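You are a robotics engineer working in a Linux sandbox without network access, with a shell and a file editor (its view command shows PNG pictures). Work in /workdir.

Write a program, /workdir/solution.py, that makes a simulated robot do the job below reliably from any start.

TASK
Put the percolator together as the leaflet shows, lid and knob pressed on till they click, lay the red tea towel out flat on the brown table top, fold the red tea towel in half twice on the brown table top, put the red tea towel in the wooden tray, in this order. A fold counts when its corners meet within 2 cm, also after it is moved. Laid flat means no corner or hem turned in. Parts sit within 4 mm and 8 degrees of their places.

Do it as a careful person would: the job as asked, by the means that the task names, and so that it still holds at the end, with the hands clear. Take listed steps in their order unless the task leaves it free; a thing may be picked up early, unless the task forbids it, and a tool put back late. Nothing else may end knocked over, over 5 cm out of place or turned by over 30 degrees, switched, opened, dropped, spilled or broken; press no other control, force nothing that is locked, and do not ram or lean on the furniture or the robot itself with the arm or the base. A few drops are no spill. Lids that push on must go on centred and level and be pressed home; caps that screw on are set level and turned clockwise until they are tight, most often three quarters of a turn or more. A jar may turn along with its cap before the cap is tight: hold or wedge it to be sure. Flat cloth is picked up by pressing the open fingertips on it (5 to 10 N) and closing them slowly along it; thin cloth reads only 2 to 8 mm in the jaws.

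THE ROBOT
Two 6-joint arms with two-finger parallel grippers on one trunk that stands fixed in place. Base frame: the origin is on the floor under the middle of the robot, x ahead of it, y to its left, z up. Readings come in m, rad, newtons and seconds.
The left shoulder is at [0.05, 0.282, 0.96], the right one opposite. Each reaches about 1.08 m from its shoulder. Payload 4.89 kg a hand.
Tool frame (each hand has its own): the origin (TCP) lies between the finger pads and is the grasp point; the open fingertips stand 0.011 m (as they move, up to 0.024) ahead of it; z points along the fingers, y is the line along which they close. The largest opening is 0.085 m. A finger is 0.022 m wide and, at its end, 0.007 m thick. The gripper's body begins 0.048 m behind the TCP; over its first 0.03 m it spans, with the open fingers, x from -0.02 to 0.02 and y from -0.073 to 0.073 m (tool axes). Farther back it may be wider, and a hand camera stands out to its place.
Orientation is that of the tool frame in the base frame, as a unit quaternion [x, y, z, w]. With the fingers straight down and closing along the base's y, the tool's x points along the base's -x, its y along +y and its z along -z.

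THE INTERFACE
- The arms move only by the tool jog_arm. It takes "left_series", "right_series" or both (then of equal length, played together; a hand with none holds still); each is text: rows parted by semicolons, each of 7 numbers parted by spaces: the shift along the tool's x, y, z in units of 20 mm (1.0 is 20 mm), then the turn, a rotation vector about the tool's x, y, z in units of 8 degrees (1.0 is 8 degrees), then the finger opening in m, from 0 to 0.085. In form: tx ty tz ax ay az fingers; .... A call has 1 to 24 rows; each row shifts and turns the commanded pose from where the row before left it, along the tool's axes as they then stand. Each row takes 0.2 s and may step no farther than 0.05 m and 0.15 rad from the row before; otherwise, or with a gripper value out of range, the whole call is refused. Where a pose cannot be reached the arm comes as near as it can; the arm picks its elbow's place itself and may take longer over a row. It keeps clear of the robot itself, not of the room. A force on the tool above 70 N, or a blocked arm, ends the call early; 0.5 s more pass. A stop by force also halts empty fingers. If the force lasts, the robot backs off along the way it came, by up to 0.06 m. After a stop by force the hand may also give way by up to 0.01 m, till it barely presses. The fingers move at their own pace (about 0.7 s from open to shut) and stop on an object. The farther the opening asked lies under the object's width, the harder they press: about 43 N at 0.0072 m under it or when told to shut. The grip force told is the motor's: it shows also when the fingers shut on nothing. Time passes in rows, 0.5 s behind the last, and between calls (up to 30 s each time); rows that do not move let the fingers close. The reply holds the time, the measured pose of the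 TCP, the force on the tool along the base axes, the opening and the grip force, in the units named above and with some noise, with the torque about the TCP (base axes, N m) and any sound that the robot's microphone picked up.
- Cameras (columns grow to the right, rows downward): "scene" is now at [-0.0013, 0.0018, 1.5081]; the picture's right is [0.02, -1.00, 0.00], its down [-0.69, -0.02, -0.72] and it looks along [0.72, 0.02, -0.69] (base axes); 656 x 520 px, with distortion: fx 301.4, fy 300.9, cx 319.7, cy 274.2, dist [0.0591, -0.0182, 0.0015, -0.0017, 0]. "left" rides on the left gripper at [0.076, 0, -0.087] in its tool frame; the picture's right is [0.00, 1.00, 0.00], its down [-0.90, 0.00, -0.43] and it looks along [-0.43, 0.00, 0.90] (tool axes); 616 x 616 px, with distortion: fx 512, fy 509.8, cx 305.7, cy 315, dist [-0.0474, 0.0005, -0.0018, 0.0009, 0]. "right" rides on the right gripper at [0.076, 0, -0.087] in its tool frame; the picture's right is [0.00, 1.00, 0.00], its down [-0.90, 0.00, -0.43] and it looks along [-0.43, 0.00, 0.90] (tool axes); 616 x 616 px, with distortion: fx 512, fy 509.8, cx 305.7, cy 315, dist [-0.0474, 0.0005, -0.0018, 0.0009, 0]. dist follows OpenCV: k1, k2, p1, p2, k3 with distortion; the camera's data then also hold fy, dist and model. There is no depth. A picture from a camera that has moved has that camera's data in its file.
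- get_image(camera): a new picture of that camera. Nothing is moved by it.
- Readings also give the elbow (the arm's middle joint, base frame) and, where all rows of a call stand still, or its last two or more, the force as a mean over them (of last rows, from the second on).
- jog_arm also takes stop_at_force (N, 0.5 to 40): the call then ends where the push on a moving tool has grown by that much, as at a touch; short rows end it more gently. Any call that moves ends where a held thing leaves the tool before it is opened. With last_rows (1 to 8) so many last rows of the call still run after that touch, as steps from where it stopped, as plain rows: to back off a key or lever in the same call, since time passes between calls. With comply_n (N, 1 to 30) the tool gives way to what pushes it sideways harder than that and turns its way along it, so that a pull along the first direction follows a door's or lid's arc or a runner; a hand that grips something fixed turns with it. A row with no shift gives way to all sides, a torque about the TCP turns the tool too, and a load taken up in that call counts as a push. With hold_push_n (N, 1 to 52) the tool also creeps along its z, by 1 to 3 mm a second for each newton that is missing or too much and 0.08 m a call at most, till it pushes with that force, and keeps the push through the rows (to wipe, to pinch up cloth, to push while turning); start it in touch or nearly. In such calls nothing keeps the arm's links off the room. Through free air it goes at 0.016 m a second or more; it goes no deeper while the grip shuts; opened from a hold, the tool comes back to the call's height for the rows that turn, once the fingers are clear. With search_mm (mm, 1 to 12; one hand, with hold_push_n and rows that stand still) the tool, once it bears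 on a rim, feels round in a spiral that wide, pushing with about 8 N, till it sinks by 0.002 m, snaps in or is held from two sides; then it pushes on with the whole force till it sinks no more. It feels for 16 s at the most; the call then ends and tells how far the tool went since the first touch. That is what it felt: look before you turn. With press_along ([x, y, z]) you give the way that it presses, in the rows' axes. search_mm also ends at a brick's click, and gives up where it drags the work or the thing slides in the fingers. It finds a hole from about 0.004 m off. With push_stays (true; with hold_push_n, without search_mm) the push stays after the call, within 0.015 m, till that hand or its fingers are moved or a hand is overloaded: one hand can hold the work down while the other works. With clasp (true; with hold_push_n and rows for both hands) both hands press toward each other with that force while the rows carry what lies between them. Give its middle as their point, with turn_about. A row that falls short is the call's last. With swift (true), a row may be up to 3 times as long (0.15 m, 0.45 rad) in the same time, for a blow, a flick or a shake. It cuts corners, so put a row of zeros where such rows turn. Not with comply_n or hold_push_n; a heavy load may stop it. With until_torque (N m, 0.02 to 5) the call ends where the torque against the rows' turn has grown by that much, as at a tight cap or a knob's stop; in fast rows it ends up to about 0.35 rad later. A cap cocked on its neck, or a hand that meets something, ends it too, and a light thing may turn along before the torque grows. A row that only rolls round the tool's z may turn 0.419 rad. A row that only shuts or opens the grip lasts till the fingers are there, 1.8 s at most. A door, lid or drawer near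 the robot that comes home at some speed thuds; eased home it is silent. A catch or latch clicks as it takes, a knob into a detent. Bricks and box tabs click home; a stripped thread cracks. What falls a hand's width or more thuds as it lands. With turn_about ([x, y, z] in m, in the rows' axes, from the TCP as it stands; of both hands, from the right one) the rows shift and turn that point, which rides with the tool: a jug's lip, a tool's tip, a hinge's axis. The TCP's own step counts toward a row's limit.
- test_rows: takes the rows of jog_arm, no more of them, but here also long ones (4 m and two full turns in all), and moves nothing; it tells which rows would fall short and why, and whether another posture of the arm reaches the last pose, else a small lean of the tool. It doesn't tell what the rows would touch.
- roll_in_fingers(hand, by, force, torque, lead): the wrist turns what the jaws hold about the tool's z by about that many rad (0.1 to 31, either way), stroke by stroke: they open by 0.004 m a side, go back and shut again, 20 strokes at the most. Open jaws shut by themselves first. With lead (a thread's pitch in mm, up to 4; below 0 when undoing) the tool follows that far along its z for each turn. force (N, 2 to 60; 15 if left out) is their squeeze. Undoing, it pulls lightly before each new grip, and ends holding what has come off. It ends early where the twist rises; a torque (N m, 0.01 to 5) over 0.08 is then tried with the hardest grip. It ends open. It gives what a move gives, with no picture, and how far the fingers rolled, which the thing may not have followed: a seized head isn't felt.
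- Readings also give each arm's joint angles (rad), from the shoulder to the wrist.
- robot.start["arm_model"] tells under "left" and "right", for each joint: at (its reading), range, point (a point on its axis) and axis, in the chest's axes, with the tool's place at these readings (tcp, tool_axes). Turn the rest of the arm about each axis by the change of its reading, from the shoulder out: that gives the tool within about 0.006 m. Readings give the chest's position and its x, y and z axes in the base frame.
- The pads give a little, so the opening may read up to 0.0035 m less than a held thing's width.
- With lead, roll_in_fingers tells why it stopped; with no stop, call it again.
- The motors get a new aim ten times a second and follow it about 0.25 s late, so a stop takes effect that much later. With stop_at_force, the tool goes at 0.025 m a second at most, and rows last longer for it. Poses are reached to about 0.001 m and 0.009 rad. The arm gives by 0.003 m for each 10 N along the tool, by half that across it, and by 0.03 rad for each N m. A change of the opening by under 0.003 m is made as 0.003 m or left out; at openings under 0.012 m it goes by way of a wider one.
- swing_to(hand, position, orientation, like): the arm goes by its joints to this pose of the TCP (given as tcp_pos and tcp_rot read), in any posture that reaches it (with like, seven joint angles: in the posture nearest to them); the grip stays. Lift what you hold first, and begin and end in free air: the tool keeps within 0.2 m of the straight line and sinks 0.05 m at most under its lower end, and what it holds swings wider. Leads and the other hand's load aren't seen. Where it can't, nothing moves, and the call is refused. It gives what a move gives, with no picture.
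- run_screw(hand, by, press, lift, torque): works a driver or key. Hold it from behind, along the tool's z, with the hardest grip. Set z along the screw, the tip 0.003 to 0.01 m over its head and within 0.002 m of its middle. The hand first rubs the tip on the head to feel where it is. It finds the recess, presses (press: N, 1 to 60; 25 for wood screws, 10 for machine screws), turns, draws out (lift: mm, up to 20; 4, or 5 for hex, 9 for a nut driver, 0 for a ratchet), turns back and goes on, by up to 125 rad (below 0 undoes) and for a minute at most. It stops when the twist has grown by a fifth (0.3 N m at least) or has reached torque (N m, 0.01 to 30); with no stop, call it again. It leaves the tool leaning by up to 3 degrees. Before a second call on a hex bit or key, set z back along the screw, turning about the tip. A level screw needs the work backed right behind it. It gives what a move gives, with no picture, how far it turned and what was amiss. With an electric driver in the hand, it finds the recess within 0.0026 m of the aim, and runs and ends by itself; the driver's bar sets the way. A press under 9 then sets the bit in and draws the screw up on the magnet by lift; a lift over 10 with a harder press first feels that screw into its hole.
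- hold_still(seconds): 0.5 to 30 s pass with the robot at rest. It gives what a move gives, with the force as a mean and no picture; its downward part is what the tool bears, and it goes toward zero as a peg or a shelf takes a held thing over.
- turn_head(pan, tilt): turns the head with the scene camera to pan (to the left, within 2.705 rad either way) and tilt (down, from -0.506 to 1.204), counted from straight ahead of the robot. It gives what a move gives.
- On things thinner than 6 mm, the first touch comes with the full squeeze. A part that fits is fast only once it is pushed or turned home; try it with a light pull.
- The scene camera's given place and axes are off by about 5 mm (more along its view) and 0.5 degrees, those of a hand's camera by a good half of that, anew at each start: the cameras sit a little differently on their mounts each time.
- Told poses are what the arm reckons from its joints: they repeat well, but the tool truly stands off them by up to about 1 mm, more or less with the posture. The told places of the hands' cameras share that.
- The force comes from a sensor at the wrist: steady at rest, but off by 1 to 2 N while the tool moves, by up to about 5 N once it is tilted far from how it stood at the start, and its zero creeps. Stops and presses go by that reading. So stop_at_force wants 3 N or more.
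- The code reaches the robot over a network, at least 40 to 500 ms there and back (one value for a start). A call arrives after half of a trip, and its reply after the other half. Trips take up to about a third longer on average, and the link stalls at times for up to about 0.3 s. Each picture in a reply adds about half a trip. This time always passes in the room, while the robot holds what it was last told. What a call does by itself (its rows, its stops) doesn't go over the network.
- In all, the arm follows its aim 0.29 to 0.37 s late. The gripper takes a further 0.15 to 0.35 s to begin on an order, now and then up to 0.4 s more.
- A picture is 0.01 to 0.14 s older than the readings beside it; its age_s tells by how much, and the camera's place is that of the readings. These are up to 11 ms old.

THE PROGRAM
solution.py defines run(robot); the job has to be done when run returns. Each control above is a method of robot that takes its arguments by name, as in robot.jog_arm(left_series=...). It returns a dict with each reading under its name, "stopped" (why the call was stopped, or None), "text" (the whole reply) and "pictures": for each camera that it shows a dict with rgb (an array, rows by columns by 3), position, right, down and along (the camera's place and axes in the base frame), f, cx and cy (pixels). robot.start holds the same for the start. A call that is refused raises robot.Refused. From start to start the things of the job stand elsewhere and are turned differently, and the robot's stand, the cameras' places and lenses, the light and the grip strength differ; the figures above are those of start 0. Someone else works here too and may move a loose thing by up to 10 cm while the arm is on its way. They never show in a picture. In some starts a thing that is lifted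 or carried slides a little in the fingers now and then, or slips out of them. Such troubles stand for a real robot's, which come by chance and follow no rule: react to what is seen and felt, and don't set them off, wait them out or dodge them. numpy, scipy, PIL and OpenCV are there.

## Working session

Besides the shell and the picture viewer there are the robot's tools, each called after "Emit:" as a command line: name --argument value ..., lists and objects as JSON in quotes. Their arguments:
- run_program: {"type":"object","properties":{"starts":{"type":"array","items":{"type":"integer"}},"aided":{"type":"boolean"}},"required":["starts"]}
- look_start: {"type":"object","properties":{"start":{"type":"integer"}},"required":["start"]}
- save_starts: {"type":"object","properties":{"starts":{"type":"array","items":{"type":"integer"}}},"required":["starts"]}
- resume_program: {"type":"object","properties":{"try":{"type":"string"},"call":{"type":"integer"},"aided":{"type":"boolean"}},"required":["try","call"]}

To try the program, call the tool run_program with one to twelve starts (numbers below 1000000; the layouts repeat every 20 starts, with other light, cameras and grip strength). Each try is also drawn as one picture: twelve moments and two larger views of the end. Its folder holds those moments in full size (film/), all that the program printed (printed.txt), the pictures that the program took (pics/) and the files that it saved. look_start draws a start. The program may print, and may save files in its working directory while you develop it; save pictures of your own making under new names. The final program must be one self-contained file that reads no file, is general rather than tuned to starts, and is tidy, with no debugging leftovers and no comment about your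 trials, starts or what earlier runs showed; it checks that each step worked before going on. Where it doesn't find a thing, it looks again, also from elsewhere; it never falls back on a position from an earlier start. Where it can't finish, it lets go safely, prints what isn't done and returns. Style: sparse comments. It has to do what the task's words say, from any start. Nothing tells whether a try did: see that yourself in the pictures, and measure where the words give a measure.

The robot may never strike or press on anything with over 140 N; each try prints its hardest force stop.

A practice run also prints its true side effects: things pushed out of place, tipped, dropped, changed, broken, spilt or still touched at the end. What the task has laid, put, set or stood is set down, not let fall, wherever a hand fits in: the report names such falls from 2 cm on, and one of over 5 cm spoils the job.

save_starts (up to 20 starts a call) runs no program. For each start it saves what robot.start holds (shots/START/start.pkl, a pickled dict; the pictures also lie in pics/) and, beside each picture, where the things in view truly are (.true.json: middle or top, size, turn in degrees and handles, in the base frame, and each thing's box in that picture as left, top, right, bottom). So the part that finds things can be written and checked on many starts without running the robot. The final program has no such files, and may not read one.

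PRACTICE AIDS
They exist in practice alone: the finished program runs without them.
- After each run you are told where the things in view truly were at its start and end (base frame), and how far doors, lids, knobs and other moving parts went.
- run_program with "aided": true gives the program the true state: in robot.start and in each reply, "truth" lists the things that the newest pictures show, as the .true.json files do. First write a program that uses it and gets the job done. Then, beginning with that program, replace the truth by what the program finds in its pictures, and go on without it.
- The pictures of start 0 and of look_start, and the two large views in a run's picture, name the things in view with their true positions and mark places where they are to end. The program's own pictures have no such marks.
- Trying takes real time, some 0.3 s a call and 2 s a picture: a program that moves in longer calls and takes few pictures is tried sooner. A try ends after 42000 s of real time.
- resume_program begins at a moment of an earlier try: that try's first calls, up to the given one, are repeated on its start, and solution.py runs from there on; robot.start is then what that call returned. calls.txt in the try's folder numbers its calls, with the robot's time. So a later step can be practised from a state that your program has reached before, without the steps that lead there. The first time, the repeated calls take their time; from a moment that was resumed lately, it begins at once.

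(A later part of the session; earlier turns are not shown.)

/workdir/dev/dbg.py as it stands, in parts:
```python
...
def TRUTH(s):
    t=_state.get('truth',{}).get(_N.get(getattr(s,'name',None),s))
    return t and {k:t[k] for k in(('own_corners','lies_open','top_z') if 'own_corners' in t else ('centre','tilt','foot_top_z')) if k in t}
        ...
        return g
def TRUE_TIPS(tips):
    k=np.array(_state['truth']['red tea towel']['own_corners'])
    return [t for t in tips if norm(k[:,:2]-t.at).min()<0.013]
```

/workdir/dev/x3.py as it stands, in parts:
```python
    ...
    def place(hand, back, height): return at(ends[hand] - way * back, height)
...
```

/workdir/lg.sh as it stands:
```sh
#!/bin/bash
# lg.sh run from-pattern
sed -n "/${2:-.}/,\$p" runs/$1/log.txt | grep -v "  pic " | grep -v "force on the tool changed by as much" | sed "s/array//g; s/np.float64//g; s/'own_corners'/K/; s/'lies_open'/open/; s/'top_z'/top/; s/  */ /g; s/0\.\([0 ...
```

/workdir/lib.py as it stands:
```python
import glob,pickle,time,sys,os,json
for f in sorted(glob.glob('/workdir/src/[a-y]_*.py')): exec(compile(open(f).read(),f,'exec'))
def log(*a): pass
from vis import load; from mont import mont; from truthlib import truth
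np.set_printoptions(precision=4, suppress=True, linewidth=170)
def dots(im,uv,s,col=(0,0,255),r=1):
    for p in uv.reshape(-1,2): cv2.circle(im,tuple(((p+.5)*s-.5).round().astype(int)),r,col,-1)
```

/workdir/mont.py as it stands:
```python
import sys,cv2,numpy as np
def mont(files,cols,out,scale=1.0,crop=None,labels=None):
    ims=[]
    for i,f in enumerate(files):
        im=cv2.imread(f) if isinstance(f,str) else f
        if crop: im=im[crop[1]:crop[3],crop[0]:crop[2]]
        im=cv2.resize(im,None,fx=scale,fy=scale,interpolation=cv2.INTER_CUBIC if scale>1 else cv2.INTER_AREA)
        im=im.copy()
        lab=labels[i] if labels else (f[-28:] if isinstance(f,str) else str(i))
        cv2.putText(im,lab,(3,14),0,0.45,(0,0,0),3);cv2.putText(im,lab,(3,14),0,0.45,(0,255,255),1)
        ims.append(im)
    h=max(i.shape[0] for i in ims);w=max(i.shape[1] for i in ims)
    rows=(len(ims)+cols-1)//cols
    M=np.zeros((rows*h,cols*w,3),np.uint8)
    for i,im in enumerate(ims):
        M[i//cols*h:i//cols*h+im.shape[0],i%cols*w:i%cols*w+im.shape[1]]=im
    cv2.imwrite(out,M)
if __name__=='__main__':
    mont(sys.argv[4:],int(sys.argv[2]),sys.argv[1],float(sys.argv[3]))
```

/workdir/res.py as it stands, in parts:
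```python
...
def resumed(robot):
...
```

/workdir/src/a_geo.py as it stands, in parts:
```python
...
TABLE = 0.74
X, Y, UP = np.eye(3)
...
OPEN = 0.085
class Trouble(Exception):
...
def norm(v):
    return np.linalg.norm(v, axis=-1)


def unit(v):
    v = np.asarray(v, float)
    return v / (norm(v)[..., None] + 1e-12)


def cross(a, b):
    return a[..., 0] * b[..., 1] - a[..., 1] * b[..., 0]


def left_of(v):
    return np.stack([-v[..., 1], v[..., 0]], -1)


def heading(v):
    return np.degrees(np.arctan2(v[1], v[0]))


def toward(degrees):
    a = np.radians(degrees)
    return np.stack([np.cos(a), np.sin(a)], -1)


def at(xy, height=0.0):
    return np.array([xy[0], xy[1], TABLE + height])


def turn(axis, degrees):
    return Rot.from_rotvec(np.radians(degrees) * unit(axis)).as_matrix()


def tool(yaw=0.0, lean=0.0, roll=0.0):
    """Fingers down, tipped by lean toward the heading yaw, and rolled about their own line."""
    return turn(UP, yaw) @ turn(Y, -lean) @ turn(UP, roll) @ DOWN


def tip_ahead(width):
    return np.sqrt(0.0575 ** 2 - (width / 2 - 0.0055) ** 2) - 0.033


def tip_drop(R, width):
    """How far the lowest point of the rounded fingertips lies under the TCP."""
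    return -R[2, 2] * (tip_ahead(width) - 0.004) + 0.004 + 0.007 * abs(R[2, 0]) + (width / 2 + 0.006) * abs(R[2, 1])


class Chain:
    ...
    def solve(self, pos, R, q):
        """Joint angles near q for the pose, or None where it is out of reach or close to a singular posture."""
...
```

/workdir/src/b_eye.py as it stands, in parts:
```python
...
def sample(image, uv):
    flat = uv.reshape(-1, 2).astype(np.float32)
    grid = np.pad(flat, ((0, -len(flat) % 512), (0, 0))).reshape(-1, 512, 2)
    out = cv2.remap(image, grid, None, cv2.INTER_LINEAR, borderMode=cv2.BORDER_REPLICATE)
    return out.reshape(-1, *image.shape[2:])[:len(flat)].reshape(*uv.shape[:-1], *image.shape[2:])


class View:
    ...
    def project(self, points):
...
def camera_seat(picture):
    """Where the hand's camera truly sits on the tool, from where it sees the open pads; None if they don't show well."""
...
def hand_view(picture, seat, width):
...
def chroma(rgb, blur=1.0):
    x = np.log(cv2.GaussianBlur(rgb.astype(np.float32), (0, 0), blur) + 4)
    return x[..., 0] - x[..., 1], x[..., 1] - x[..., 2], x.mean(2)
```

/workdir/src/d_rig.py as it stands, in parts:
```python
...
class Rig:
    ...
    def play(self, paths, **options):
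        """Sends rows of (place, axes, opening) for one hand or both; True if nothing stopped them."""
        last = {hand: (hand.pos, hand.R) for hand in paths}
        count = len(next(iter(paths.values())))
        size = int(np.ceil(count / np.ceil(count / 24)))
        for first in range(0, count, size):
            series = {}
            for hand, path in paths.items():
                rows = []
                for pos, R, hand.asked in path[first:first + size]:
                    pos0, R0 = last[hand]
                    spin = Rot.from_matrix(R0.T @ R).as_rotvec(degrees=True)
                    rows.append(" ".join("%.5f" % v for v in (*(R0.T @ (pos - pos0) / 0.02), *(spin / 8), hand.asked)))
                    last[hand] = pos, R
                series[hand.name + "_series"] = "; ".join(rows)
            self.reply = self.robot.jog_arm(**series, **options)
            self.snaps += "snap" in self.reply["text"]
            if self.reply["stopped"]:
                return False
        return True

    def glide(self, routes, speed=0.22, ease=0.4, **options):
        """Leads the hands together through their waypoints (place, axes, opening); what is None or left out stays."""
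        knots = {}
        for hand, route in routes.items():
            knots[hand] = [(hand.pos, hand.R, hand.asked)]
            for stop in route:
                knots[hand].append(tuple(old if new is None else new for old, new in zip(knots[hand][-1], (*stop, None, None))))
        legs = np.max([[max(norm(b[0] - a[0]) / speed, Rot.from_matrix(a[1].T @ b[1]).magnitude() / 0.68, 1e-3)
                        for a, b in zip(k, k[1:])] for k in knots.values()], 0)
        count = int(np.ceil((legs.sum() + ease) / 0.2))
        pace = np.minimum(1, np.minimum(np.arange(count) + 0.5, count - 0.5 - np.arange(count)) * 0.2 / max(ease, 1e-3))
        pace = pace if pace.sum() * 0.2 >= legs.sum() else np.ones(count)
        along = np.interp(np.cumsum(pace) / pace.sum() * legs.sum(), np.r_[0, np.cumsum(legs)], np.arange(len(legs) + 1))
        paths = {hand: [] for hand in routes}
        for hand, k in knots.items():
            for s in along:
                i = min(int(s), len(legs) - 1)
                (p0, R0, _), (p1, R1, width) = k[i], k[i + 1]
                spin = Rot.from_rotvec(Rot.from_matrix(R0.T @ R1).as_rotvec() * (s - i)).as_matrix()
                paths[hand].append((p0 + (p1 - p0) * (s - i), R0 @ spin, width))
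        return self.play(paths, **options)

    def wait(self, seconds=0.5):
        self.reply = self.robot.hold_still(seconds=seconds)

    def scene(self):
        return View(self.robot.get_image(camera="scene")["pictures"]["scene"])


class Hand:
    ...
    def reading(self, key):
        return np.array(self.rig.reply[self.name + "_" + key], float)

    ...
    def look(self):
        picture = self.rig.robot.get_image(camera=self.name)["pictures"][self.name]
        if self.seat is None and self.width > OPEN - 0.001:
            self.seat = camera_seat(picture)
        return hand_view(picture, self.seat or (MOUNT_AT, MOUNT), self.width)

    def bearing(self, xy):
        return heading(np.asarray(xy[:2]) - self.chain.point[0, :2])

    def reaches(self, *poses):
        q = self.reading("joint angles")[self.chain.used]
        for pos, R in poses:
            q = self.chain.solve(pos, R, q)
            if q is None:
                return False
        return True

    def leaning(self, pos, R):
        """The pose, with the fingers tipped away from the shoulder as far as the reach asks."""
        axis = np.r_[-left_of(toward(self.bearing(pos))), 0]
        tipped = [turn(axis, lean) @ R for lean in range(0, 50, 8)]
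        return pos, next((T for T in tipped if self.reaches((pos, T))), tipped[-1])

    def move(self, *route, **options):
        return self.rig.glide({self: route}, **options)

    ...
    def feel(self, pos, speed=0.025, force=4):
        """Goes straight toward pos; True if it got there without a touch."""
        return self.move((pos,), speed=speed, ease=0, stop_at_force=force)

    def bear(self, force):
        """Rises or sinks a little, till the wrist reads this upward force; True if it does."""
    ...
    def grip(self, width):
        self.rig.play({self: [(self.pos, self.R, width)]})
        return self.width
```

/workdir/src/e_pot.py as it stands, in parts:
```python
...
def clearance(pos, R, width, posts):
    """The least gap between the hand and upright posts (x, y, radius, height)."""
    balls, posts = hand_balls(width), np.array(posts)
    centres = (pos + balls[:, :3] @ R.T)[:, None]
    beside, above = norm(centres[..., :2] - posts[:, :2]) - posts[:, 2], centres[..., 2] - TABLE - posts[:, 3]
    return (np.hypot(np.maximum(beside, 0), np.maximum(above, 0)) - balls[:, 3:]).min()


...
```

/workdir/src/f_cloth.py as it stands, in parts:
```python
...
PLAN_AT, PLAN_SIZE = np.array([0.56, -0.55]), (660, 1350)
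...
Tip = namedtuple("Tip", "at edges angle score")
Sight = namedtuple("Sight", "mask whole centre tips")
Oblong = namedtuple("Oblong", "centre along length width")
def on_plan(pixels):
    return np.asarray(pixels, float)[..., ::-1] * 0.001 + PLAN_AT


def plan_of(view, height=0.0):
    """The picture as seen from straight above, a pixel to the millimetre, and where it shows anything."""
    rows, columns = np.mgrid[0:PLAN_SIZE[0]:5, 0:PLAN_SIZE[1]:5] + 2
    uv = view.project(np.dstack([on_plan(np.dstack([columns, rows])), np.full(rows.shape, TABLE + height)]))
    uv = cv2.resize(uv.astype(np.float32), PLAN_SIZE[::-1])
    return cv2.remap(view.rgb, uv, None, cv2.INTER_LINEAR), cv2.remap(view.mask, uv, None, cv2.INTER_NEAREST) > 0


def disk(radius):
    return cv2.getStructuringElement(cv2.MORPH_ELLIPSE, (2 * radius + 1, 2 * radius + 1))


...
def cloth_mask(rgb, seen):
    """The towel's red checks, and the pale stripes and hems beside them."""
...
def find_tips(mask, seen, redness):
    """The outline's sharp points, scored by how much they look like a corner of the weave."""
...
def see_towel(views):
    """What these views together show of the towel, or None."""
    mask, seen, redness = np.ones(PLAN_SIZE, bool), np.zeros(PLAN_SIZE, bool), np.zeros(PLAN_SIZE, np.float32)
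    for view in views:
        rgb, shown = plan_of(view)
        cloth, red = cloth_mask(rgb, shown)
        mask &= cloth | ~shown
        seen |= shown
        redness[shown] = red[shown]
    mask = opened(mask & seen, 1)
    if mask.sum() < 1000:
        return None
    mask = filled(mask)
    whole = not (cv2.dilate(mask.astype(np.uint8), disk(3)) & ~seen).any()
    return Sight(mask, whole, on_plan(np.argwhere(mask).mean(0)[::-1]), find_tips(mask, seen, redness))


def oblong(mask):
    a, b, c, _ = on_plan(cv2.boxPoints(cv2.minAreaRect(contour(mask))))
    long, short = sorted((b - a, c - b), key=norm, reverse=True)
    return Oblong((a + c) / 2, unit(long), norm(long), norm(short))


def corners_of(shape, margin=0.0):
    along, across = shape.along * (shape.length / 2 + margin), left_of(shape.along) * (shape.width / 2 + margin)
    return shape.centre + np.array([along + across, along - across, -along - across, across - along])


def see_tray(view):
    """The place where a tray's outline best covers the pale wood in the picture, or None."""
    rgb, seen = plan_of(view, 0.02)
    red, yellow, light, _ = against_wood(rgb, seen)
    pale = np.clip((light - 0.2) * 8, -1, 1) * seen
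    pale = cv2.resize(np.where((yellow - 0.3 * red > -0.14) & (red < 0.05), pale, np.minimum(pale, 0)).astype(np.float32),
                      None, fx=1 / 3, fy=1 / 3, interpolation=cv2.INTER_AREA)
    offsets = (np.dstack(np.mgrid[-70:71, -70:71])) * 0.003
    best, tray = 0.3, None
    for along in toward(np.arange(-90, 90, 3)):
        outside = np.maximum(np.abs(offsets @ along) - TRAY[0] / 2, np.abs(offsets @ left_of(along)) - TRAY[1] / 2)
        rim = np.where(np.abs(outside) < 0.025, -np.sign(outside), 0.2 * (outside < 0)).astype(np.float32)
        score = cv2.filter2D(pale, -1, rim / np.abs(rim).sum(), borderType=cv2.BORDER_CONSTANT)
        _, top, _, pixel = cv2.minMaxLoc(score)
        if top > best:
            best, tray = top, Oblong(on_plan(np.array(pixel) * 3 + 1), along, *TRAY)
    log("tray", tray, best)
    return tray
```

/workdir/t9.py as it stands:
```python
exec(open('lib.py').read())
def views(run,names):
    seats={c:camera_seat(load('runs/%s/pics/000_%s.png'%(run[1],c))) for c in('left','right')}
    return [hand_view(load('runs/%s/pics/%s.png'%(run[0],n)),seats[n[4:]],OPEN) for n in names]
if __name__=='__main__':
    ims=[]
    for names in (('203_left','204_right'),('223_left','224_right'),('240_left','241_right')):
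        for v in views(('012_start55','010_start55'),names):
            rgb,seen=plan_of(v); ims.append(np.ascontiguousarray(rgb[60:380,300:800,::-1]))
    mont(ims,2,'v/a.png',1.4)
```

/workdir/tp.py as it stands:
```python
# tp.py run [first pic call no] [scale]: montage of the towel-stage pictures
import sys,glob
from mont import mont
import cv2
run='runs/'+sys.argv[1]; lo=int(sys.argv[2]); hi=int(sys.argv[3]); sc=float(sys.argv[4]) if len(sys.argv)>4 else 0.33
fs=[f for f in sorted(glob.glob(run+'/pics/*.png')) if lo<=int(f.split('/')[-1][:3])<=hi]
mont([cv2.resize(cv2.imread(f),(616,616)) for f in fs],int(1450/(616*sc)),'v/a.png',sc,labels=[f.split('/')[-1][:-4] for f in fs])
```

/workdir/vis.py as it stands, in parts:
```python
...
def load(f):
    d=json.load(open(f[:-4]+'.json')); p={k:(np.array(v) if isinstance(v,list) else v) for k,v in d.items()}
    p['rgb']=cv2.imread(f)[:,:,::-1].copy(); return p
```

```bash
cd /workdir; cp -r src src_old5; grep -h " edge " runs/*/log.txt | head -12; python3 - <<'E'
import re
p='src/d_rig.py'; s=open(p).read()
s=s.replace('''            if self.reply["stopped"]:
                return False
        return True
''','''            if self.reply["stopped"] or "out of reach" in self.reply["text"]:
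                return False
        return True
''')
old=s[s.index('        legs = np.max('):s.index('        return self.play(paths, **options)')]
new='''        poses = {hand: np.array([np.r_[pos, hand.angles(pos, R)] for pos, R, _ in k]) for hand, k in knots.items()}
        steps = np.diff(list(poses.values()), axis=1)
        legs = np.maximum(norm(steps[..., :3]) / speed, (norm(steps[..., 3:6]) + np.abs(steps[..., 6])) / 40).max(0) + 1e-3
        count = int(np.ceil((legs.sum() + ease) / 0.2))
        pace = np.minimum(1, np.minimum(np.arange(count) + 0.5, count - 0.5 - np.arange(count)) * 0.2 / max(ease, 1e-3))
        pace = pace if pace.sum() * 0.2 >= legs.sum() else np.ones(count)
        along = np.interp(np.cumsum(pace) / pace.sum() * legs.sum(), np.r_[0, np.cumsum(legs)], np.arange(len(legs) + 1))
        paths = {hand: [] for hand in routes}
        for hand, k in poses.items():
            for s in along:
                i = min(int(s), len(legs) - 1)
                x = k[i] + (k[i + 1] - k[i]) * (s - i)
                paths[hand].append((x[:3], Rot.from_rotvec(x[3:6], degrees=True).as_matrix() @ tool(x[6]), knots[hand][i + 1][2]))
'''
s=s.replace(old,new)
old=s[s.index('    def reaches(self'):s.index('    def leaning(')]
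new='''    def angles(self, pos, R):
        """The axes as a tilt (rotation vector) after a yaw, in degrees; the yaw is counted the way the wrist gets there."""
        tilt = Rot.align_vectors([R[:, 2]], [-UP])[0]
        middle = self.bearing(pos) + 10 * self.side
        return np.r_[tilt.as_rotvec(degrees=True), middle + (heading(tilt.inv().apply(-R[:, 0])) - middle + 180) % 360 - 180]

    def reaches(self, *poses):
        q = self.reading("joint angles")[self.chain.used]
        for pos, R in poses:
            roll = self.side * (self.angles(pos, R)[3] - self.bearing(pos)) - 10
            q = self.chain.solve(pos, R, np.r_[q[:5], np.radians(roll)])
            if q is None or abs(roll) > 155:
                return False
        return True

'''
s=s.replace(old,new)
open(p,'w').write(s)
E
cat > src/g_towel.py <<'E'


# Handling cloth

FRONT = 0.61
SPAN, INSET, FLAP = 0.044, 0.013, 0.045
# spot: where the jaws shut; sweep: how far they travel to it while they shut; R: the tool's axes; span: the opening before
Pinch = namedtuple("Pinch", "spot sweep R span")


class Again(Exception):
    """The towel has to be looked at anew."""


def flat3(xy):
    return np.r_[xy[:2], 0.0]


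def facing(camera_side, lean=0.0):
    """Fingers down with the camera toward this side, leaning by lean away from it."""
    return tool(heading(-np.asarray(camera_side)), lean)


def on_tips(xy, R, height, width=0.0):
    """The TCP's place for the fingertips at this place and height over the table."""
    return at(xy - R[:2, 2] * tip_ahead(width), height + tip_drop(R, width))


def trailing(R, way, degrees):
    """The tool tipped so that its fingertips lag behind on this way."""
    return turn(flat3(left_of(way)), degrees) @ R


class ClothHands:
    def __init__(self, rig, posts):
        self.rig, self.hands, self.posts = rig, (rig.left, rig.right), posts
        self.tray, self.centre, self.holders = None, np.array([0.88, 0.1]), []

    @property
    def free(self):
        return [hand for hand in self.hands if hand not in self.holders]

    def fly(self, goals):
        """Takes the free hands to their poses from above; one that has none gets out of the way."""
        routes = {}
        for hand in self.free:
            pos, R, width = goals.get(hand) or (at((0.6, 0.45 * hand.side), 0.36), tool(), OPEN)
            height = 0.22 if min(pos[1], hand.pos[1]) < self.posts[0][1] + 0.2 else 0.12
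            routes[hand] = [(at(hand.pos, max(hand.pos[2] - TABLE, height)),), (at(pos, max(pos[2] - TABLE, height)), R, width), (pos,)]
        if routes and not self.rig.glide(routes):
            for hand in self.free:
                hand.move((hand.pos + [-0.02, 0.08 * hand.side, 0.05],), hand.leaning(at((0.62, 0.4 * hand.side), 0.3), tool()))
            raise Again("the way was blocked")

    def overlook(self, centre):
        x = np.clip(centre[0] - 0.075, 0.66, 0.72)
        R = tool(0, np.clip(np.degrees(np.arctan((centre[0] - 0.075 - x) / 0.47)), 0, 25))
        y = np.clip(centre[1], -0.15, 0.25)
        self.fly({hand: (*hand.leaning(at((x, y + 0.13 * hand.side), 0.38), R), OPEN) for hand in self.free})
        return [hand.look() for hand in self.free]

    def survey(self):
        for retry in (self.centre, (0.78, 0.0), (0.95, 0.1), (0.85, 0.35), (0.8, -0.2)):
            sight = see_towel(self.overlook(retry))
            if sight and not sight.whole and not self.holders:
                sight = see_towel(self.overlook(sight.centre))
            if sight:
                self.centre = sight.centre
                log("sight", sight.whole, sight.centre, [(t.at.round(3).tolist(), round(t.angle), round(t.score, 2)) for t in sight.tips], TRUTH("red tea towel"))
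                return sight
        raise Trouble("the towel was not found")

    def find_tray(self):
        guess = see_tray(self.rig.scene()) or self.tray
        for x, y in ([guess.centre] if guess else []) + [(0.87, 0.42), (0.87, 0.62), (0.87, 0.25)]:
            self.fly({self.rig.left: (at((min(x - 0.1, 0.76), y), 0.36), tool(0, 8), OPEN)})
            self.tray = see_tray(self.rig.left.look())
            if self.tray:
                return
        raise Trouble("the tray was not found")

    def rim(self):
        corners = corners_of(self.tray)
        return np.vstack([np.linspace(a, b, 30) for a, b in zip(corners, np.roll(corners, 1, 0))])

    def room(self, depth=1.0):
        """The span of y in which the hands are clear of the percolator and of the tray, up to this x."""
        rim = self.rim()
        return self.posts[0][1] + 0.16, min(rim[rim[:, 0] < depth, 1].min(initial=1) - 0.03, 0.3)

    def fits(self, hand, pinch):
        posts = self.posts + [(*p, 0.002, 0.03) for p in self.rim()] + [(*pinch.spot, 5, -0.006)]
        low = [on_tips(xy, pinch.R, 0, pinch.span) for xy in (pinch.spot - pinch.sweep, pinch.spot)]
        return (min(pinch.spot[0], (pinch.spot - 2 * pinch.sweep)[0]) > FRONT + 0.008
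                and min(clearance(p, pinch.R, pinch.span, posts) for p in low) > 0.003
                and hand.reaches((low[0] + UP * 0.1, pinch.R), (low[0], pinch.R), (low[1], pinch.R)))

    def aim(self, hand, spot, sweep, sides, span=SPAN, tilt=0.0):
        """A pinch there that the hand can make, with its camera toward one of these sides."""
        options = (Pinch(spot, sweep, trailing(facing(side, lean), -sweep, tilt), span)
                   for lean in (0, 10, -10, 20, -20, 30, -30) for side in sides)
        return next((pinch for pinch in options if self.fits(hand, pinch)), None)

    def scoop(self, hand, hem, inward, tilt):
        """A pinch that takes all the layers: the outer finger pushes their hems along the table toward the inner one."""
        side = left_of(inward) * -np.sign(left_of(inward)[0])
        pinch = self.aim(hand, hem + FLAP * inward, 0.026 * inward, [side, -side], 0.052, tilt)
        if pinch is None:
            raise Again("the hem is out of reach")
        return pinch

    def level(self, pinches):
        """Rocks the open jaws on the cloth to find the tilt at which both fingers bear."""
        def rock(tilts, count):
            rows = {}
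            for hand, p in pinches.items():
                R = p.R @ turn(X, tilts[hand])
                pos = np.r_[on_tips(p.spot - p.sweep, R, 0, p.span)[:2], hand.pos[2]]
                rows[hand] = [((pos + hand.pos) / 2, Rot.from_matrix([hand.R, R]).mean().as_matrix(), p.span)] + [(pos, R, p.span)] * count
            self.rig.play(rows, hold_push_n=7)
            return {hand: hand.pos[2] + 0.0001 * hand.force[2] for hand in pinches}

        one, other = rock(dict.fromkeys(pinches, 6), 7), rock(dict.fromkeys(pinches, -6), 7)
        tilts = {hand: np.clip(np.degrees((other[hand] - one[hand]) / (p.span + 0.01)), -6, 6) for hand, p in pinches.items()}
        log("level", list(tilts.values()), [z - TABLE for z in one.values()])
        rock(tilts, 4)

    def pinch(self, pinches, sight, level=False):
        """Pinches the cloth up, where it still lies as it was seen; True if each of these hands holds it."""
        self.fly({hand: (on_tips(p.spot - p.sweep, p.R, 0.07, p.span), p.R, p.span) for hand, p in pinches.items()})
        if any(has_moved(sight, hand.look(), p.spot) for hand, p in pinches.items()):
            raise Again("the towel was moved")
        self.rig.glide({hand: [(on_tips(p.spot - p.sweep, p.R, 0.008, p.span), p.R)] for hand, p in pinches.items()}, speed=0.07)
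        SHOT("over", pinches)
        if level:
            self.level(pinches)
        shares = np.r_[[0] * (1 if level else 6), np.linspace(0, 1, 10)[1:], 1, 1]
        self.rig.play({hand: [(hand.pos + flat3(p.sweep) * max(0, s - 0.2 * (s < 1)), hand.R, p.span * (1 - s)) for s in shares]
                       for hand, p in pinches.items()}, hold_push_n=7)
        self.rig.glide({hand: [(hand.pos + UP * 0.009, None, 0)] for hand in pinches}, speed=0.05, ease=0.4)
        SHOT("lifted", pinches)
        self.holders += [hand for hand in pinches if hand.width > 0.0006]
        return all(hand in self.holders for hand in pinches)

    def carry(self, routes, **options):
        """Moves the hands that hold the towel, and makes sure that they still do."""
        arrived = self.rig.glide(routes, **options)
        held = [hand for hand in self.holders if hand.width > 0.0006]
        if held != self.holders:
            self.holders = held
            raise Again("the towel slipped")
        return arrived

    def hang(self, ends, upright, way, run, height, lean):
        """Lifts the towel and takes it to where a lay along this way begins."""
        routes = {}
        for hand, end in ends.items():
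            R = trailing(upright[hand], way, lean)
            routes[hand] = [(hand.pos + UP * 0.04,), hand.leaning(at((hand.pos[:2] + end - way * run) / 2, height + 0.03), R),
                            hand.leaning(on_tips(end - way * run, R, height), R)]
        if not self.carry(routes, speed=0.15):
            raise Again("the way was blocked")
        self.rig.wait()
        SCENE("hung", ends)

    def stretch(self):
        """Draws the hands apart till the cloth is taut; gives their distance."""
        left, right = self.hands
        spare = (0.45 - norm(left.pos - right.pos)) / 2
        self.carry({hand: [(hand.pos + Y * hand.side * spare,)] for hand in self.hands}, speed=0.01, ease=0, stop_at_force=4)
        log("taut", norm(left.pos - right.pos), left.force, right.force)
        return norm(left.pos - right.pos)

    def sweep(self, ends, upright, way, steps, speed=0.12):
        """Leads the hands along the way to their ends; a step is (distance before the end, height, lean)."""
        def pose(hand, back, height, lean):
            R = trailing(upright[hand], way, lean)
            return on_tips(ends[hand] - way * back, R, height), R

        if not self.carry({hand: [pose(hand, *step) for step in steps] for hand in ends}, speed=speed):
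            raise Again("the way was blocked")

    def let_go(self, hands, side=None, width=0.035):
        """Opens the jaws, toward this side alone if one is given, and draws the hands back."""
        if hands:
            SHOT("down", hands)
            aside = {hand: 0 * UP if side is None else hand.R[:, 1] * np.sign(hand.R[:2, 1] @ side) * width / 2 for hand in hands}
            self.rig.play({hand: [(hand.pos + aside[hand] * s, hand.R, width * s) for s in (0.25, 0.5, 0.75, 1, 1, 1)] for hand in hands})
            self.holders = [hand for hand in self.holders if hand not in hands]
            SHOT("opened", hands)
            self.rig.glide({hand: [(hand.pos - 0.055 * hand.R[:, 2],)] for hand in hands}, speed=0.07)

    def stroke_off(self, ends, upright, way):
        """Lets go of a hem with the outer fingers pressed on it, and strokes it out along the way."""
        steps = [(0, -20, 0)] * 3 + [(0.001 * i, lean, 0) for i, lean in enumerate((-13, -6, 0, 6, 12), 1)]
        steps += [(0.005 + FLAP * s, 12, SPAN * min(1, 2 * s)) for s in np.linspace(0, 1, 13)[1:]]
        rows = {hand: [] for hand in ends}
        for hand, end in ends.items():
            for on, lean, width in steps:
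                R = trailing(upright[hand], way, lean)
                rows[hand].append((on_tips(end + way * (on - width / 2) + Y[:2] * hand.side * 0.06 * on, R, 0.004, width), R, width))
        SHOT("down", ends)
        self.holders = []
        self.rig.play(rows, hold_push_n=4)
        SHOT("smoothed", ends)
        self.rig.glide({hand: [(hand.pos + UP * 0.04,)] for hand in ends}, speed=0.06)
E
cat > src/h_job.py <<'E'


# Spreading, folding and putting away the towel

AWAY, BACK = X[:2], -X[:2]


class Towel(ClothHands):
    def __init__(self, rig, posts):
        super().__init__(rig, posts)
        self.hem_side, self.doubted = {}, []

    def at_corner(self, hand, tip, other):
        """A pinch across that hem of the corner which runs most nearly toward the other place."""
        for hem in sorted(tip.edges, key=lambda edge: edge @ (tip.at - other)):
            inward = left_of(hem) * np.sign(left_of(hem) @ (tip.edges[0] + tip.edges[1]))
            along = 0.02 + 0.04 / np.tan(np.radians(np.clip(tip.angle, 45, 90)))
            pinch = self.aim(hand, tip.at + along * hem + (INSET + SPAN) * inward, SPAN / 2 * inward, (-hem, hem))
            if pinch:
                self.hem_side[hand] = np.sign(pinch.R[:2, 0] @ hem)
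                return pinch

    def worth(self, tip):
        return tip.score - 0.5 * sum(norm(tip.at - place) < 0.06 for place in self.doubted)

    def take(self, pinches, sight):
        if not self.pinch(pinches, sight, level=True):
            self.doubted += [p.spot - 2 * p.sweep for hand, p in pinches.items() if hand not in self.holders]
            self.let_go([hand for hand in pinches if len(pinches) == 2 or hand not in self.holders])
            raise Again("the pinch took nothing")

    def trail(self):
        """Hangs the towel from one hand and draws it down to that hand's side, so that the farthest corner trails."""
        hand = self.holders[0]
        lo, hi = self.room(0.85)
        first, last = (max(lo - 0.02, -0.3), min(hi - 0.01, 0.2))[::hand.side]
        self.fly({})
        rise, top = (hand.leaning(at(xy, height), tool()) for xy, height in (((0.8, (hand.pos[1] + first) / 2), 0.34), ((0.79, first), 0.5)))
        self.carry({hand: [(hand.pos + UP * 0.06,), rise, top]})
        self.rig.wait()
        SCENE("hung", [hand])
        self.carry({hand: [hand.leaning(at((0.785, first + 0.12 * (last - first)), 0.42), tool()),
                           (at((0.75, last - 0.04 * hand.side), 0.08), tool()), (at((0.745, last), 0.045),)]}, speed=0.15)
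        self.centre, self.doubted = np.array([0.77, (first + last) / 2]), []

    def drag(self, sight):
        """Takes the heap where it lies thick and hangs it out."""
        depth = cv2.distanceTransform(sight.mask.astype(np.uint8), cv2.DIST_L2, 3)
        spots = on_plan(np.argwhere(depth > min(0.6 * depth.max(), 28))[::60, ::-1])
        for spot in sorted(spots, key=lambda p: 0.2 * sum(norm(p - q) < 0.04 for q in self.doubted) - norm(p - sight.centre)):
            for hand in sorted(self.hands, key=lambda h: -h.side * spot[1]):
                p = self.aim(hand, spot, np.zeros(2), [-toward(hand.bearing(spot))], 0.06)
                if p:
                    self.doubted.append(spot)
                    self.fly({hand: (on_tips(spot, p.R, 0.07, p.span), p.R, p.span)})
                    hand.feel(on_tips(spot, p.R, 0, p.span), force=6)
                    hand.grip(0)
                    SHOT("heap", [hand])
                    if hand.width > 0.0006:
                        self.holders = [hand]
                        self.trail()
                    return self.let_go([hand])
        raise Trouble("the towel is out of reach")

    def hang_wide(self, x, way, run, height, lean):
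        """Hangs the towel taut between the hands; gives the ends and the tools' axes for its lay, and its span."""
        lo, hi = self.room()
        middle, gap = min(max(0, lo + 0.2), hi - 0.2), min(norm(self.rig.left.pos - self.rig.right.pos) - 0.01, 0.32)
        upright = {hand: facing((0, -hand.side * self.hem_side[hand])) for hand in self.hands}
        self.hang({hand: np.array([x, middle + hand.side * gap / 2]) for hand in self.hands}, upright, way, run, height, lean)
        gap = self.stretch()
        self.centre = np.array([0.77, middle])
        return {hand: np.array([x, middle + hand.side * min(gap, 0.4) / 2]) for hand in self.hands}, upright, gap

    def lay_away(self):
        """Lays the towel away from the robot, so that the free corners come to lie near it."""
        ends, upright, gap = self.hang_wide(0.88, AWAY, 0.225, 0.29, 0)
        if gap < 0.25:
            self.let_go(self.holders[:1])
            return self.trail()
        self.sweep(ends, upright, AWAY, [(0.215, 0.23, 15), (0.045, 0.05, 0), (0, 0.02, -20)])
        patch = on_plan_box((0.69, ends[self.rig.right][1] + 0.01), (0.82, ends[self.rig.left][1] - 0.01))
        covered = cloth_mask(*plan_of(self.rig.scene()))[0][patch].mean()
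        log("covered", covered)
        self.doubted = [end + AWAY * 0.03 for end in ends.values()]
        self.let_go(self.holders[:2 if covered > 0.92 else 1], AWAY)

    def lay_flat(self):
        ends, upright, _ = self.hang_wide(0.7, BACK, 0.24, 0.26, 30)
        self.sweep(ends, upright, BACK, [(0.22, 0.225, 30), (0.03, 0.045, 0), (0, 0.028, -20)])
        self.sweep(ends, upright, BACK, [(0, 0.004, -20)], 0.05)
        self.stroke_off(ends, upright, BACK)
        self.doubted = [end + BACK * 0.05 for end in ends.values()]

    def take_pair(self, sight):
        """Takes two corners and lays the towel anew; False if no such pair shows."""
        options = []
        for a in sight.tips:
            for b in sight.tips:
                line = a.at - b.at
                if line[1] > 0.6 * norm(line) and 0.3 < norm(line) < 0.5:
                    hem = min(max(-edge @ unit(line) for edge in a.edges), max(edge @ unit(line) for edge in b.edges)) > 0.9
                    least = min(self.worth(a), self.worth(b)) + 0.5 * hem
                    near_hem = hem and cross(line, sight.centre - b.at) < -0.09 * norm(line)
                    options += [(least + 0.2 * near_hem, a, b, near_hem)] * int(least > 0.1)
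        for _, a, b, near_hem in sorted(options, key=lambda o: -o[0]):
            pinches = {hand: self.at_corner(hand, tip, other.at) for hand, tip, other in zip(self.hands, (a, b), (b, a))}
            if all(pinches.values()):
                log("== pair", a.at, b.at, near_hem)
                self.take(pinches, sight)
                self.lay_flat() if near_hem else self.lay_away()
                return True
        return False

    def take_first(self, sight):
        for tip in sorted(sight.tips, key=self.worth, reverse=True):
            for hand in sorted(self.hands, key=lambda h: -h.side * tip.at[1]):
                pinch = self.worth(tip) > -0.1 and self.at_corner(hand, tip, tip.at - Y[:2] * hand.side)
                if pinch:
                    log("== first", tip.at)
                    self.take({hand: pinch}, sight)
                    self.trail()
                    return True
        return False

    def take_second(self, sight):
        """Takes a corner with the free hand, if it can the one at the other end of the long hem."""
        hand, held = self.free[0], self.holders[0].pos[:2]
        tips = [tip for tip in sight.tips if (tip.at - held)[1] * hand.side > 0.2]
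        farthest = max([norm(tip.at - held) for tip in tips if tip.score > -0.6] + [norm(place - held) for place in self.doubted], default=0)

        def worth(tip):
            return self.worth(tip) + 0.4 * (0.28 < norm(tip.at - held) < farthest - 0.025) - 0.4 * (norm(tip.at - held) < 0.27)

        for tip in sorted(tips, key=worth, reverse=True):
            pinch = worth(tip) > -0.6 and self.at_corner(hand, tip, held)
            if pinch:
                log("== second", tip.at, norm(tip.at - held), farthest)
                self.take({hand: pinch}, sight)
                self.lay_away()
                return True
        return False

    def recover(self):
        """Brings the towel down if a hand holds it in the air."""
        if len(self.holders) == 2:
            self.let_go(self.holders[:1])
        if self.holders and self.holders[0].pos[2] > TABLE + 0.07:
            self.trail()

    def spread(self):
        """Takes the towel by one corner after another till it lies flat; gives what shows of it then."""
        for _ in range(16):
            try:
                self.recover()
                sight = self.survey()
                if self.holders:
                    if not self.take_second(sight):
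                        self.let_go(self.holders)
                elif lies_flat(sight):
                    return sight
                elif not (self.take_pair(sight) or self.take_first(sight)):
                    self.drag(sight)
            except Again as why:
                log("AGAIN", why)
        raise Trouble("the towel does not lie flat")

    def fold_lengthwise(self, sight):
        """Lifts the towel by its middle line and lays the two halves down together."""
        shape, (right, left) = oblong(sight.mask), ends_of(sight.mask, 0.026)
        along = unit(left - right)
        pinches = {hand: self.aim(hand, spot, np.zeros(2), (-along * hand.side, along * hand.side)) for hand, spot in zip(self.hands, (left, right))}
        if not all(pinches.values()):
            raise Again("the hems are out of reach")
        if not self.pinch(pinches, sight):
            self.let_go(self.hands)
            raise Again("the pinch took nothing")
        middle, drop = min(0.03, self.room(0.84)[1] - 0.02 - shape.length / 2), shape.width / 2 - SPAN / 2
        gap = norm(self.rig.left.pos - self.rig.right.pos)
        ends = {hand: np.array([0.655, middle + hand.side * gap / 2]) for hand in self.hands}
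        upright = {hand: facing((0, hand.R[1, 0])) for hand in self.hands}
        self.hang(ends, upright, BACK, drop + 0.045, drop + 0.035, 25)
        self.sweep(ends, upright, BACK, [(drop + 0.035, drop + 0.005, 25), (0.06, 0.03, 25), (0, 0.007, 15)], 0.1)
        self.let_go(self.hands, BACK, 0.02)
        self.centre = np.array([0.71, middle])

    def fold_across(self, sight):
        """Takes the strip's right end over to its left one."""
        hand, (right, left) = self.rig.left, ends_of(sight.mask, FLAP)
        way, run = unit(left - right), norm(left - right)
        pinch = self.scoop(hand, right - way * FLAP, way, 10)
        if not self.pinch({hand: pinch}, sight) or hand.width < 0.004:
            self.let_go([hand])
            raise Again("the pinch did not take both layers")
        ends, upright = {hand: left}, {hand: facing(pinch.R[:2, 0] - way * (pinch.R[:2, 0] @ way))}
        lean = {hand: trailing(pinch.R, way, 10)}
        self.sweep(ends, lean, way, [(run - 0.015, 0.05, 0), (0.75 * run, 0.1, 15)], 0.1)
        self.sweep(ends, upright, way, [(0.5 * run, 0.115, 25)], 0.1)
        SCENE("arc", [hand])
        self.sweep(ends, upright, way, [(0.25 * run, 0.09, 35), (0.012, 0.03, 35), (0, 0.009, 35)], 0.08)
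        self.let_go([hand], -way, 0.045)
        self.centre = left - way * 0.06

    def stow(self, sight):
        """Takes the folded towel by the end where its corners meet and lays it in the tray."""
        hand, shape, (right, left) = self.rig.left, oblong(sight.mask), ends_of(sight.mask, FLAP)
        inward = unit(right - left)
        pinch = self.scoop(hand, left - inward * FLAP, inward, 14)
        if not self.pinch({hand: pinch}, sight) or hand.width < 0.007:
            self.let_go([hand])
            raise Again("the pinch did not take all layers")
        way, drop = -self.tray.along * np.sign(self.tray.along[0]), shape.length - FLAP
        ends = {hand: self.tray.centre + way * (shape.length / 2 - FLAP)}
        upright = {hand: facing(left_of(way) * np.sign(cross(-inward, pinch.R[:2, 0])))}
        self.hang(ends, upright, way, drop, drop + 0.06, 20)
        self.sweep(ends, upright, way, [(drop, drop + 0.01, 20), (0.4 * drop, 0.6 * drop, 20), (0.015, 0.045, 5), (0, 0.016, -10)], 0.08)
        self.let_go([hand], way)
        self.fly({hand: (at((min(self.tray.centre[0] - 0.1, 0.76), self.tray.centre[1]), 0.36), tool(0, 8), OPEN)})
        SHOT("end", [hand])

    def run(self):
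        self.find_tray()
        self.fold_lengthwise(self.spread())
        self.fold_across(self.survey())
        self.stow(self.survey())
E
python3 - <<'E'
p='/workdir/src/f_cloth.py'; s=open(p).read()
s=s.replace('Sight = namedtuple("Sight", "mask whole centre tips")','Sight = namedtuple("Sight", "mask seen whole centre tips views")')
s=s.replace('return Sight(mask, whole, on_plan(np.argwhere(mask).mean(0)[::-1]), find_tips(mask, seen, redness))','return Sight(mask, seen, whole, on_plan(np.argwhere(mask).mean(0)[::-1]), find_tips(mask, seen, redness), views)')
s=s.replace('''def plan_of(view''','''def on_plan_box(lo, hi):
    return tuple(slice(*np.clip((np.array([a, b]) - origin) * 1000, 0, None).astype(int)) for a, b, origin in zip(lo, hi, PLAN_AT))


def plan_of(view''')
s=s.replace('''def see_tray(view)''','''def has_moved(sight, view, spot):
    """Whether the towel's outline round this spot is no longer where it was seen."""
    rgb, shown = plan_of(view)
    near = on_plan_box(spot - 0.07, spot + 0.07)
    red, yellow, _ = chroma(rgb[near])
    was, both = sight.mask[near].astype(np.uint8), (shown & sight.seen)[near]
    hue = cv2.blur(yellow - 0.3 * red, (5, 5))
    inside, outside = hue[both & (cv2.erode(was, disk(12)) > 0)], hue[both & (cv2.dilate(was, disk(12)) == 0)]
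    if min(len(inside), len(outside)) < 300:
        return False
    cut = (np.percentile(inside, 30) + np.percentile(outside, 70)) / 2
    wrong = max((inside > cut).mean(), (outside < cut).mean())
    log("moved?", round(wrong, 2), round(np.median(inside), 2), round(np.median(outside), 2), len(inside), len(outside))
    return False


def ends_of(mask, inset):
    """The middles of a towel's right and left ends, so far in from their hems."""
    shape = oblong(mask)
    along = shape.along * np.sign(shape.along[1])
    points = on_plan(np.argwhere(mask)[:, ::-1]) - shape.centre
    u, v = points @ along, points @ left_of(along)
    middle = u[np.abs(v) < 0.025]
    ends = [middle.mean() + side * (len(middle) * 1e-6 / 0.05 / 2 - inset) for side in (-1, 1)]
    return [shape.centre + along * end + left_of(along) * v[np.abs(u - end) < 0.015].mean() for end in ends]


def hem_heights(sight):
    """How high the cloth lies just inside its near and far hems, from the two views."""
    heights, costs = np.arange(-0.004, 0.022, 0.001), []
    depth = cv2.distanceTransform(sight.mask.astype(np.uint8), cv2.DIST_L2, 3)
    strips = [np.argwhere((np.abs(depth - inset) < 3) & (np.abs(np.arange(PLAN_SIZE[1]) * 0.001 + PLAN_AT[1] - sight.centre[1]) < 0.1))
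              for inset in (9, 80)]
    points = [on_plan(strip[:, ::-1]) for strip in strips]
    groups = [points[0][points[0][:, 0] < sight.centre[0]], points[0][points[0][:, 0] > sight.centre[0]], points[1]]
    reds = [chroma(view.rgb)[0] for view in sight.views]
    for group in groups:
        places = np.stack([np.c_[group, np.full(len(group), TABLE + h)] for h in heights])
        a, b = (sample(red, view.project(places)) for red, view in zip(reds, sight.views))
        costs.append((a - b).var(1))
    return heights[np.argmin(costs, 1)]


def lies_flat(sight):
    shape = oblong(sight.mask)
    fill = sight.mask.sum() * 1e-6 / shape.length / shape.width
    if not (sight.whole and shape.length > 0.335 and shape.width > 0.23 and fill > 0.88 and sight.tips):
        log("flat? no", shape, fill)
        return False
    tips = [min(sight.tips, key=lambda tip: norm(tip.at - corner)) for corner in corners_of(shape)]
    corners = np.array([tip.at for tip in tips])
    sides = norm(corners - np.roll(corners, 1, 0))
    log("flat?", shape, fill, sides, norm(corners - corners_of(shape)), [round(t.angle) for t in tips], hem_heights(sight))
    return (fill > 0.925 and norm(corners - corners_of(shape)).max() < 0.025 and np.abs(sides[:2] - sides[2:]).max() < 0.018
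            and max(abs(tip.angle - 90) for tip in tips) < 22)


def see_tray(view)''')
open(p,'w').write(s)
p='/workdir/dev/dbg.py'; s=open(p).read()
s=s[:s.index('def TRUE_TIPS')]+'''def SHOT(what, hands):
    for h in hands: h.look()
    log(what, [(h.pos, round(h.width * 1000, 1), h.force.round(0)) for h in hands], TRUTH("red tea towel"), MEET())
def SCENE(what, hands):
    hands=list(hands); hands[0].rig.scene()
    log(what, [(h.pos, round(h.width * 1000, 1)) for h in hands], TRUTH("red tea towel"), MEET())
def MEET():
    t=TRUTH("red tea towel")
    if not t: return ''
    k=np.array(t['own_corners']); d=norm(k[:,None]-k)[np.triu_indices(4,1)]
    return 'MEET %s'%np.sort(d*1000).round().astype(int) if d.min()<0.04 else ''
'''
open(p,'w').write(s)
E
cat > dev/x4.py <<'E'
def run(robot):
    rig, pot, towel = resumed(robot)
    try:
        towel.fold_lengthwise(towel.spread())
        towel.fold_across(towel.survey())
        towel.stow(towel.survey())
    except Again as e: log('AGAIN', e)
E
python3 res.py 010_start55 dev/x4.py; cat > t13.py <<'E'
exec(open('t9.py').read().split("if __name__")[0])
def log(*a): print(*a)
for run,names in ((('018_start55','010_start55'),('208_left','209_right')),(('012_start55','010_start55'),('203_left','204_right')),(('012_start55','010_start55'),('223_left','224_right'))):
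    s=see_towel(views(run,names)); print(lies_flat(s), ends_of(s.mask,0.026))
    if run[0][:3]=='018':
        v=[hand_view(load('runs/018_start55/pics/%s.png'%n),camera_seat(load('runs/010_start55/pics/000_%s.png'%n[4:])),0.044) for n in('212_left','213_right')]
        has_moved(s,v[0],np.array([0.68,0.0])); has_moved(s,v[1],np.array([0.9,0.0]))
E
python3 t13.py
```

```text
128.2 edge -0.4740000000000001
130.9 edge -0.5720000000000002
118.5 edge -0.5720000000000002
flat? Oblong(centre=array([0.7985, 0.005 ]), along=array([-0.0172,  0.9999]), length=np.float64(0.42273029819478114), width=np.float64(0.27788975986188097)) 0.9525469807995508 [0.4143 0.2667 0.4162 0.2771] [0.0007 0.0127 0.0012 0.009 ] [81, 94, 76, 98] [0.001 0.001 0.001]
True [array([ 0.7992, -0.1773]), array([0.7925, 0.182 ])]
moved? 0.0 0.07 0.37 5633 5031
moved? 0.0 0.08 0.32 11021 1345
flat? Oblong(centre=array([ 0.7775, -0.0073]), along=array([0.0186, 0.9998]), length=np.float64(0.4229948321802241), width=np.float64(0.24285225365813706)) 0.9679704032282134 [0.4164 0.2358 0.4159 0.2415] [0.0014 0.0087 0.0012 0.0055] [90, 90, 84, 93] [0.006 0.021 0.002]
True [array([ 0.7735, -0.19  ]), array([0.7788, 0.1712])]
flat? no Oblong(centre=array([ 0.7717, -0.0012]), along=array([-0.0077,  1.    ]), length=np.float64(0.4202419885981187), width=np.float64(0.15632444240468865)) 0.94526000293216
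False [array([ 0.7717, -0.1828]), array([0.7701, 0.1821])]
```

Emit:
resume_program --try "017_start55" --call 169 --aided true

```text
start 55: the program ran to its end; ended at 374 s after 38 calls; force stops 0; side effects: none; picture: runs/019_start55/film.png
truly, at the start (base frame, m): percolator pot middle [0.802, -0.204, 0.802], turned 174.0 degrees; pump stem middle [0.657, 0.053, 0.798], turned -151.0 degrees; grounds basket middle [0.888, -0.45, 0.759], turned -70.0 degrees; spreader disc middle [0.685, -0.053, 0.747], turned 28.0 degrees; percolator lid middle [0.725, -0.394, 0.754], turned 33.0 degrees; lid knob middle [0.671, -0.207, 0.753], turned -172.0 degrees; red tea towel middle [0.901, 0.158, 0.759], its own corners [[0.801, 0.152, 0.741], [0.894, 0.202, 0.741], [1.053, 0.233, 0.741], [0.909, 0.085, 0.741]], 28% lying open; brown table top top [0.91, 0.1, 0.74], turned -90.0 degrees; wooden tray inside top [0.802, 0.432, 0.744], turned -86.0 degrees
truly, at the end (base frame, m): percolator pot middle [0.802, -0.459, 0.802], turned 173.0 degrees; percolator lid middle [0.804, -0.46, 0.873], turned 46.0 degrees; lid knob middle [0.804, -0.46, 0.89], turned -177.0 degrees; red tea towel middle [0.714, 0.035, 0.744], its own corners [[0.76, -0.171, 0.753], [0.766, -0.169, 0.741], [0.771, 0.243, 0.741], [0.773, 0.237, 0.741]], 49% lying open; brown table top top [0.91, 0.1, 0.74], turned -90.0 degrees; leaflet middle [1.071, -0.315, 0.873], turned -91.0 degrees
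```

```bash
cd /workdir; ./lg.sh 019_start55 . 330; ls runs/019_start55/pics | grep png | tr '\n' ' '
```

```text
309.9 sight True [.797 .002] [([.923, .212], 93, (0.56)), ([.656, .214], 83, (0.54)), ([.938, -.204], 82, (0.35)), ([.663, -0.2], 100, (0.25))] {K: [[.931, -.201, .752], [.663, -0.2, .742], [.656, .212, .741], [.922, 0.21, .741]], open: 0.98, top: .752}
309.9 flat? Oblong(centre=([.797, .005 ]), along=([-.017, .999]), length=(.422), width=(.275)) .960 [.414 .266 .416 .274] [.000 .010 .001 .008] [83, 93, 82, 100] [.001 .001 .001]
314.6 moved? 0.01 0.11 0.35 11966 2300
314.6 moved? 0.07 0.09 0.3 11570 2596
317.4 over [(([.793 , .182, 0.77 ]), 44.0, ([-1., 0., 1.])), (([ .799, -.177, .770]), 44.4, ([0., 0., 0.]))] {K: [[.931, -.201, .752], [.663, -0.2, .742], [.656, .212, .741], [.922, 0.21, .741]], open: 0.98, top: .752} 
337.1 lifted [(([.792, .181, .771]), 2.4, ([-1., 0., -1.])), (([ .798, -.177, .771]), 2.4, ([ 0., 0., -0.]))] {K: [[.915, -.204, .749], [.682, -.204, .742], [.672, .214, .741], [.908, .209, .741]], open: 0.9, top: .764} 
341.2 hung [(([.805, .209, .915]), 2.4), (([ .806, -.149, .915]), 2.0)] {K: [[.837, -.176, 0.78], [.816, -.175, .773], [.811, .242, .773], [.834, .234, 0.78]], open: 0.17, top: .909} MEET [ 22 25 409 410 417 419]
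345.1 down [(([.648, .209, .771]), 2.4, ([ 0., -1., -1.])), (([ .649, -.148, .772]), 2.0, ([ 1., -0., -0.]))] {K: [[.774, -.176, .751], [.771, -.174, .741], [.772, .243, .741], [.773, .237, .741]], open: 0.5, top: .765} MEET [ 6 11 411 413 417 419]
347.7 opened [(([0.64 , 0.21 , .769]), 20.0, ([ 0., -1., -1.])), (([ .639 , -.148, .769]), 20.0, ([1., 0., 0.]))] {K: [[.773, -.176, .752], [.771, -.174, .741], [.771, .243, .741], [.773, .237, .741]], open: 0.52, top: .756} MEET [ 6 11 411 413 417 419]
354.5 sight True [.714 .031] [([.641, .236], 93, (0.71)), ([.643, -.176], 86, (0.57)), ([0.78, -0.18], 85, (0.52)), ([.774, .243], 96, (0.47))] {K: [[.773, -.176, .752], [.771, -.174, .741], [.771, .243, .741], [.773, .237, .741]], open: 0.52, top: .756}
358.8 moved? 0.0 0.1 0.37 11185 1387
361.3 over [(([ .712, -.160, .774]), 52.4, ([-1., 1., 1.]))] {K: [[.773, -.176, .752], [.771, -.174, .741], [.771, .243, .741], [.773, .237, .741]], open: 0.52, top: .756} MEET [ 6 11 411 413 417 419]
367.6 lifted [(([ .712, -.133, .773]), 1.6, ([-1., 1., 1.]))] {K: [[.729, -.136, 0.79], [.762, -.166, .741], [.771, .243, .741], [.773, .237, .741]], open: 0.48, top: 0.79} MEET [ 6 66 379 384 403 409]
367.6 down [(([ .712, -.133, .773]), 1.6, ([-1., 1., 1.]))] {K: [[.729, -.136, 0.79], [.762, -.166, .741], [.771, .243, .741], [.773, .237, .741]], open: 0.48, top: 0.79} MEET [ 6 66 379 384 403 409]
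371.3 opened [(([ .712, -.133, .773]), 35.6, ([-0., 1., 1.]))] {K: [[.756, -.161, .769], [.765, -.168, .741], [.771, .243, .741], [.773, .237, .741]], open: 0.49, top: .769} MEET [ 6 30 399 405 405 411]
373.6 AGAIN the pinch did not take both layers
209_left.png 210_right.png 212_left.png 213_right.png 215_left.png 216_right.png 220_left.png 221_right.png 224_scene.png 226_left.png 227_right.png 229_left.png 230_right.png 233_left.png 234_right.png 236_left.png 239_left.png 242_left.png 243_left.png 245_left.png 
```

```bash
cd /workdir; python3 tp.py 019_start55 220 245 0.47
```

```text
(no output)
```

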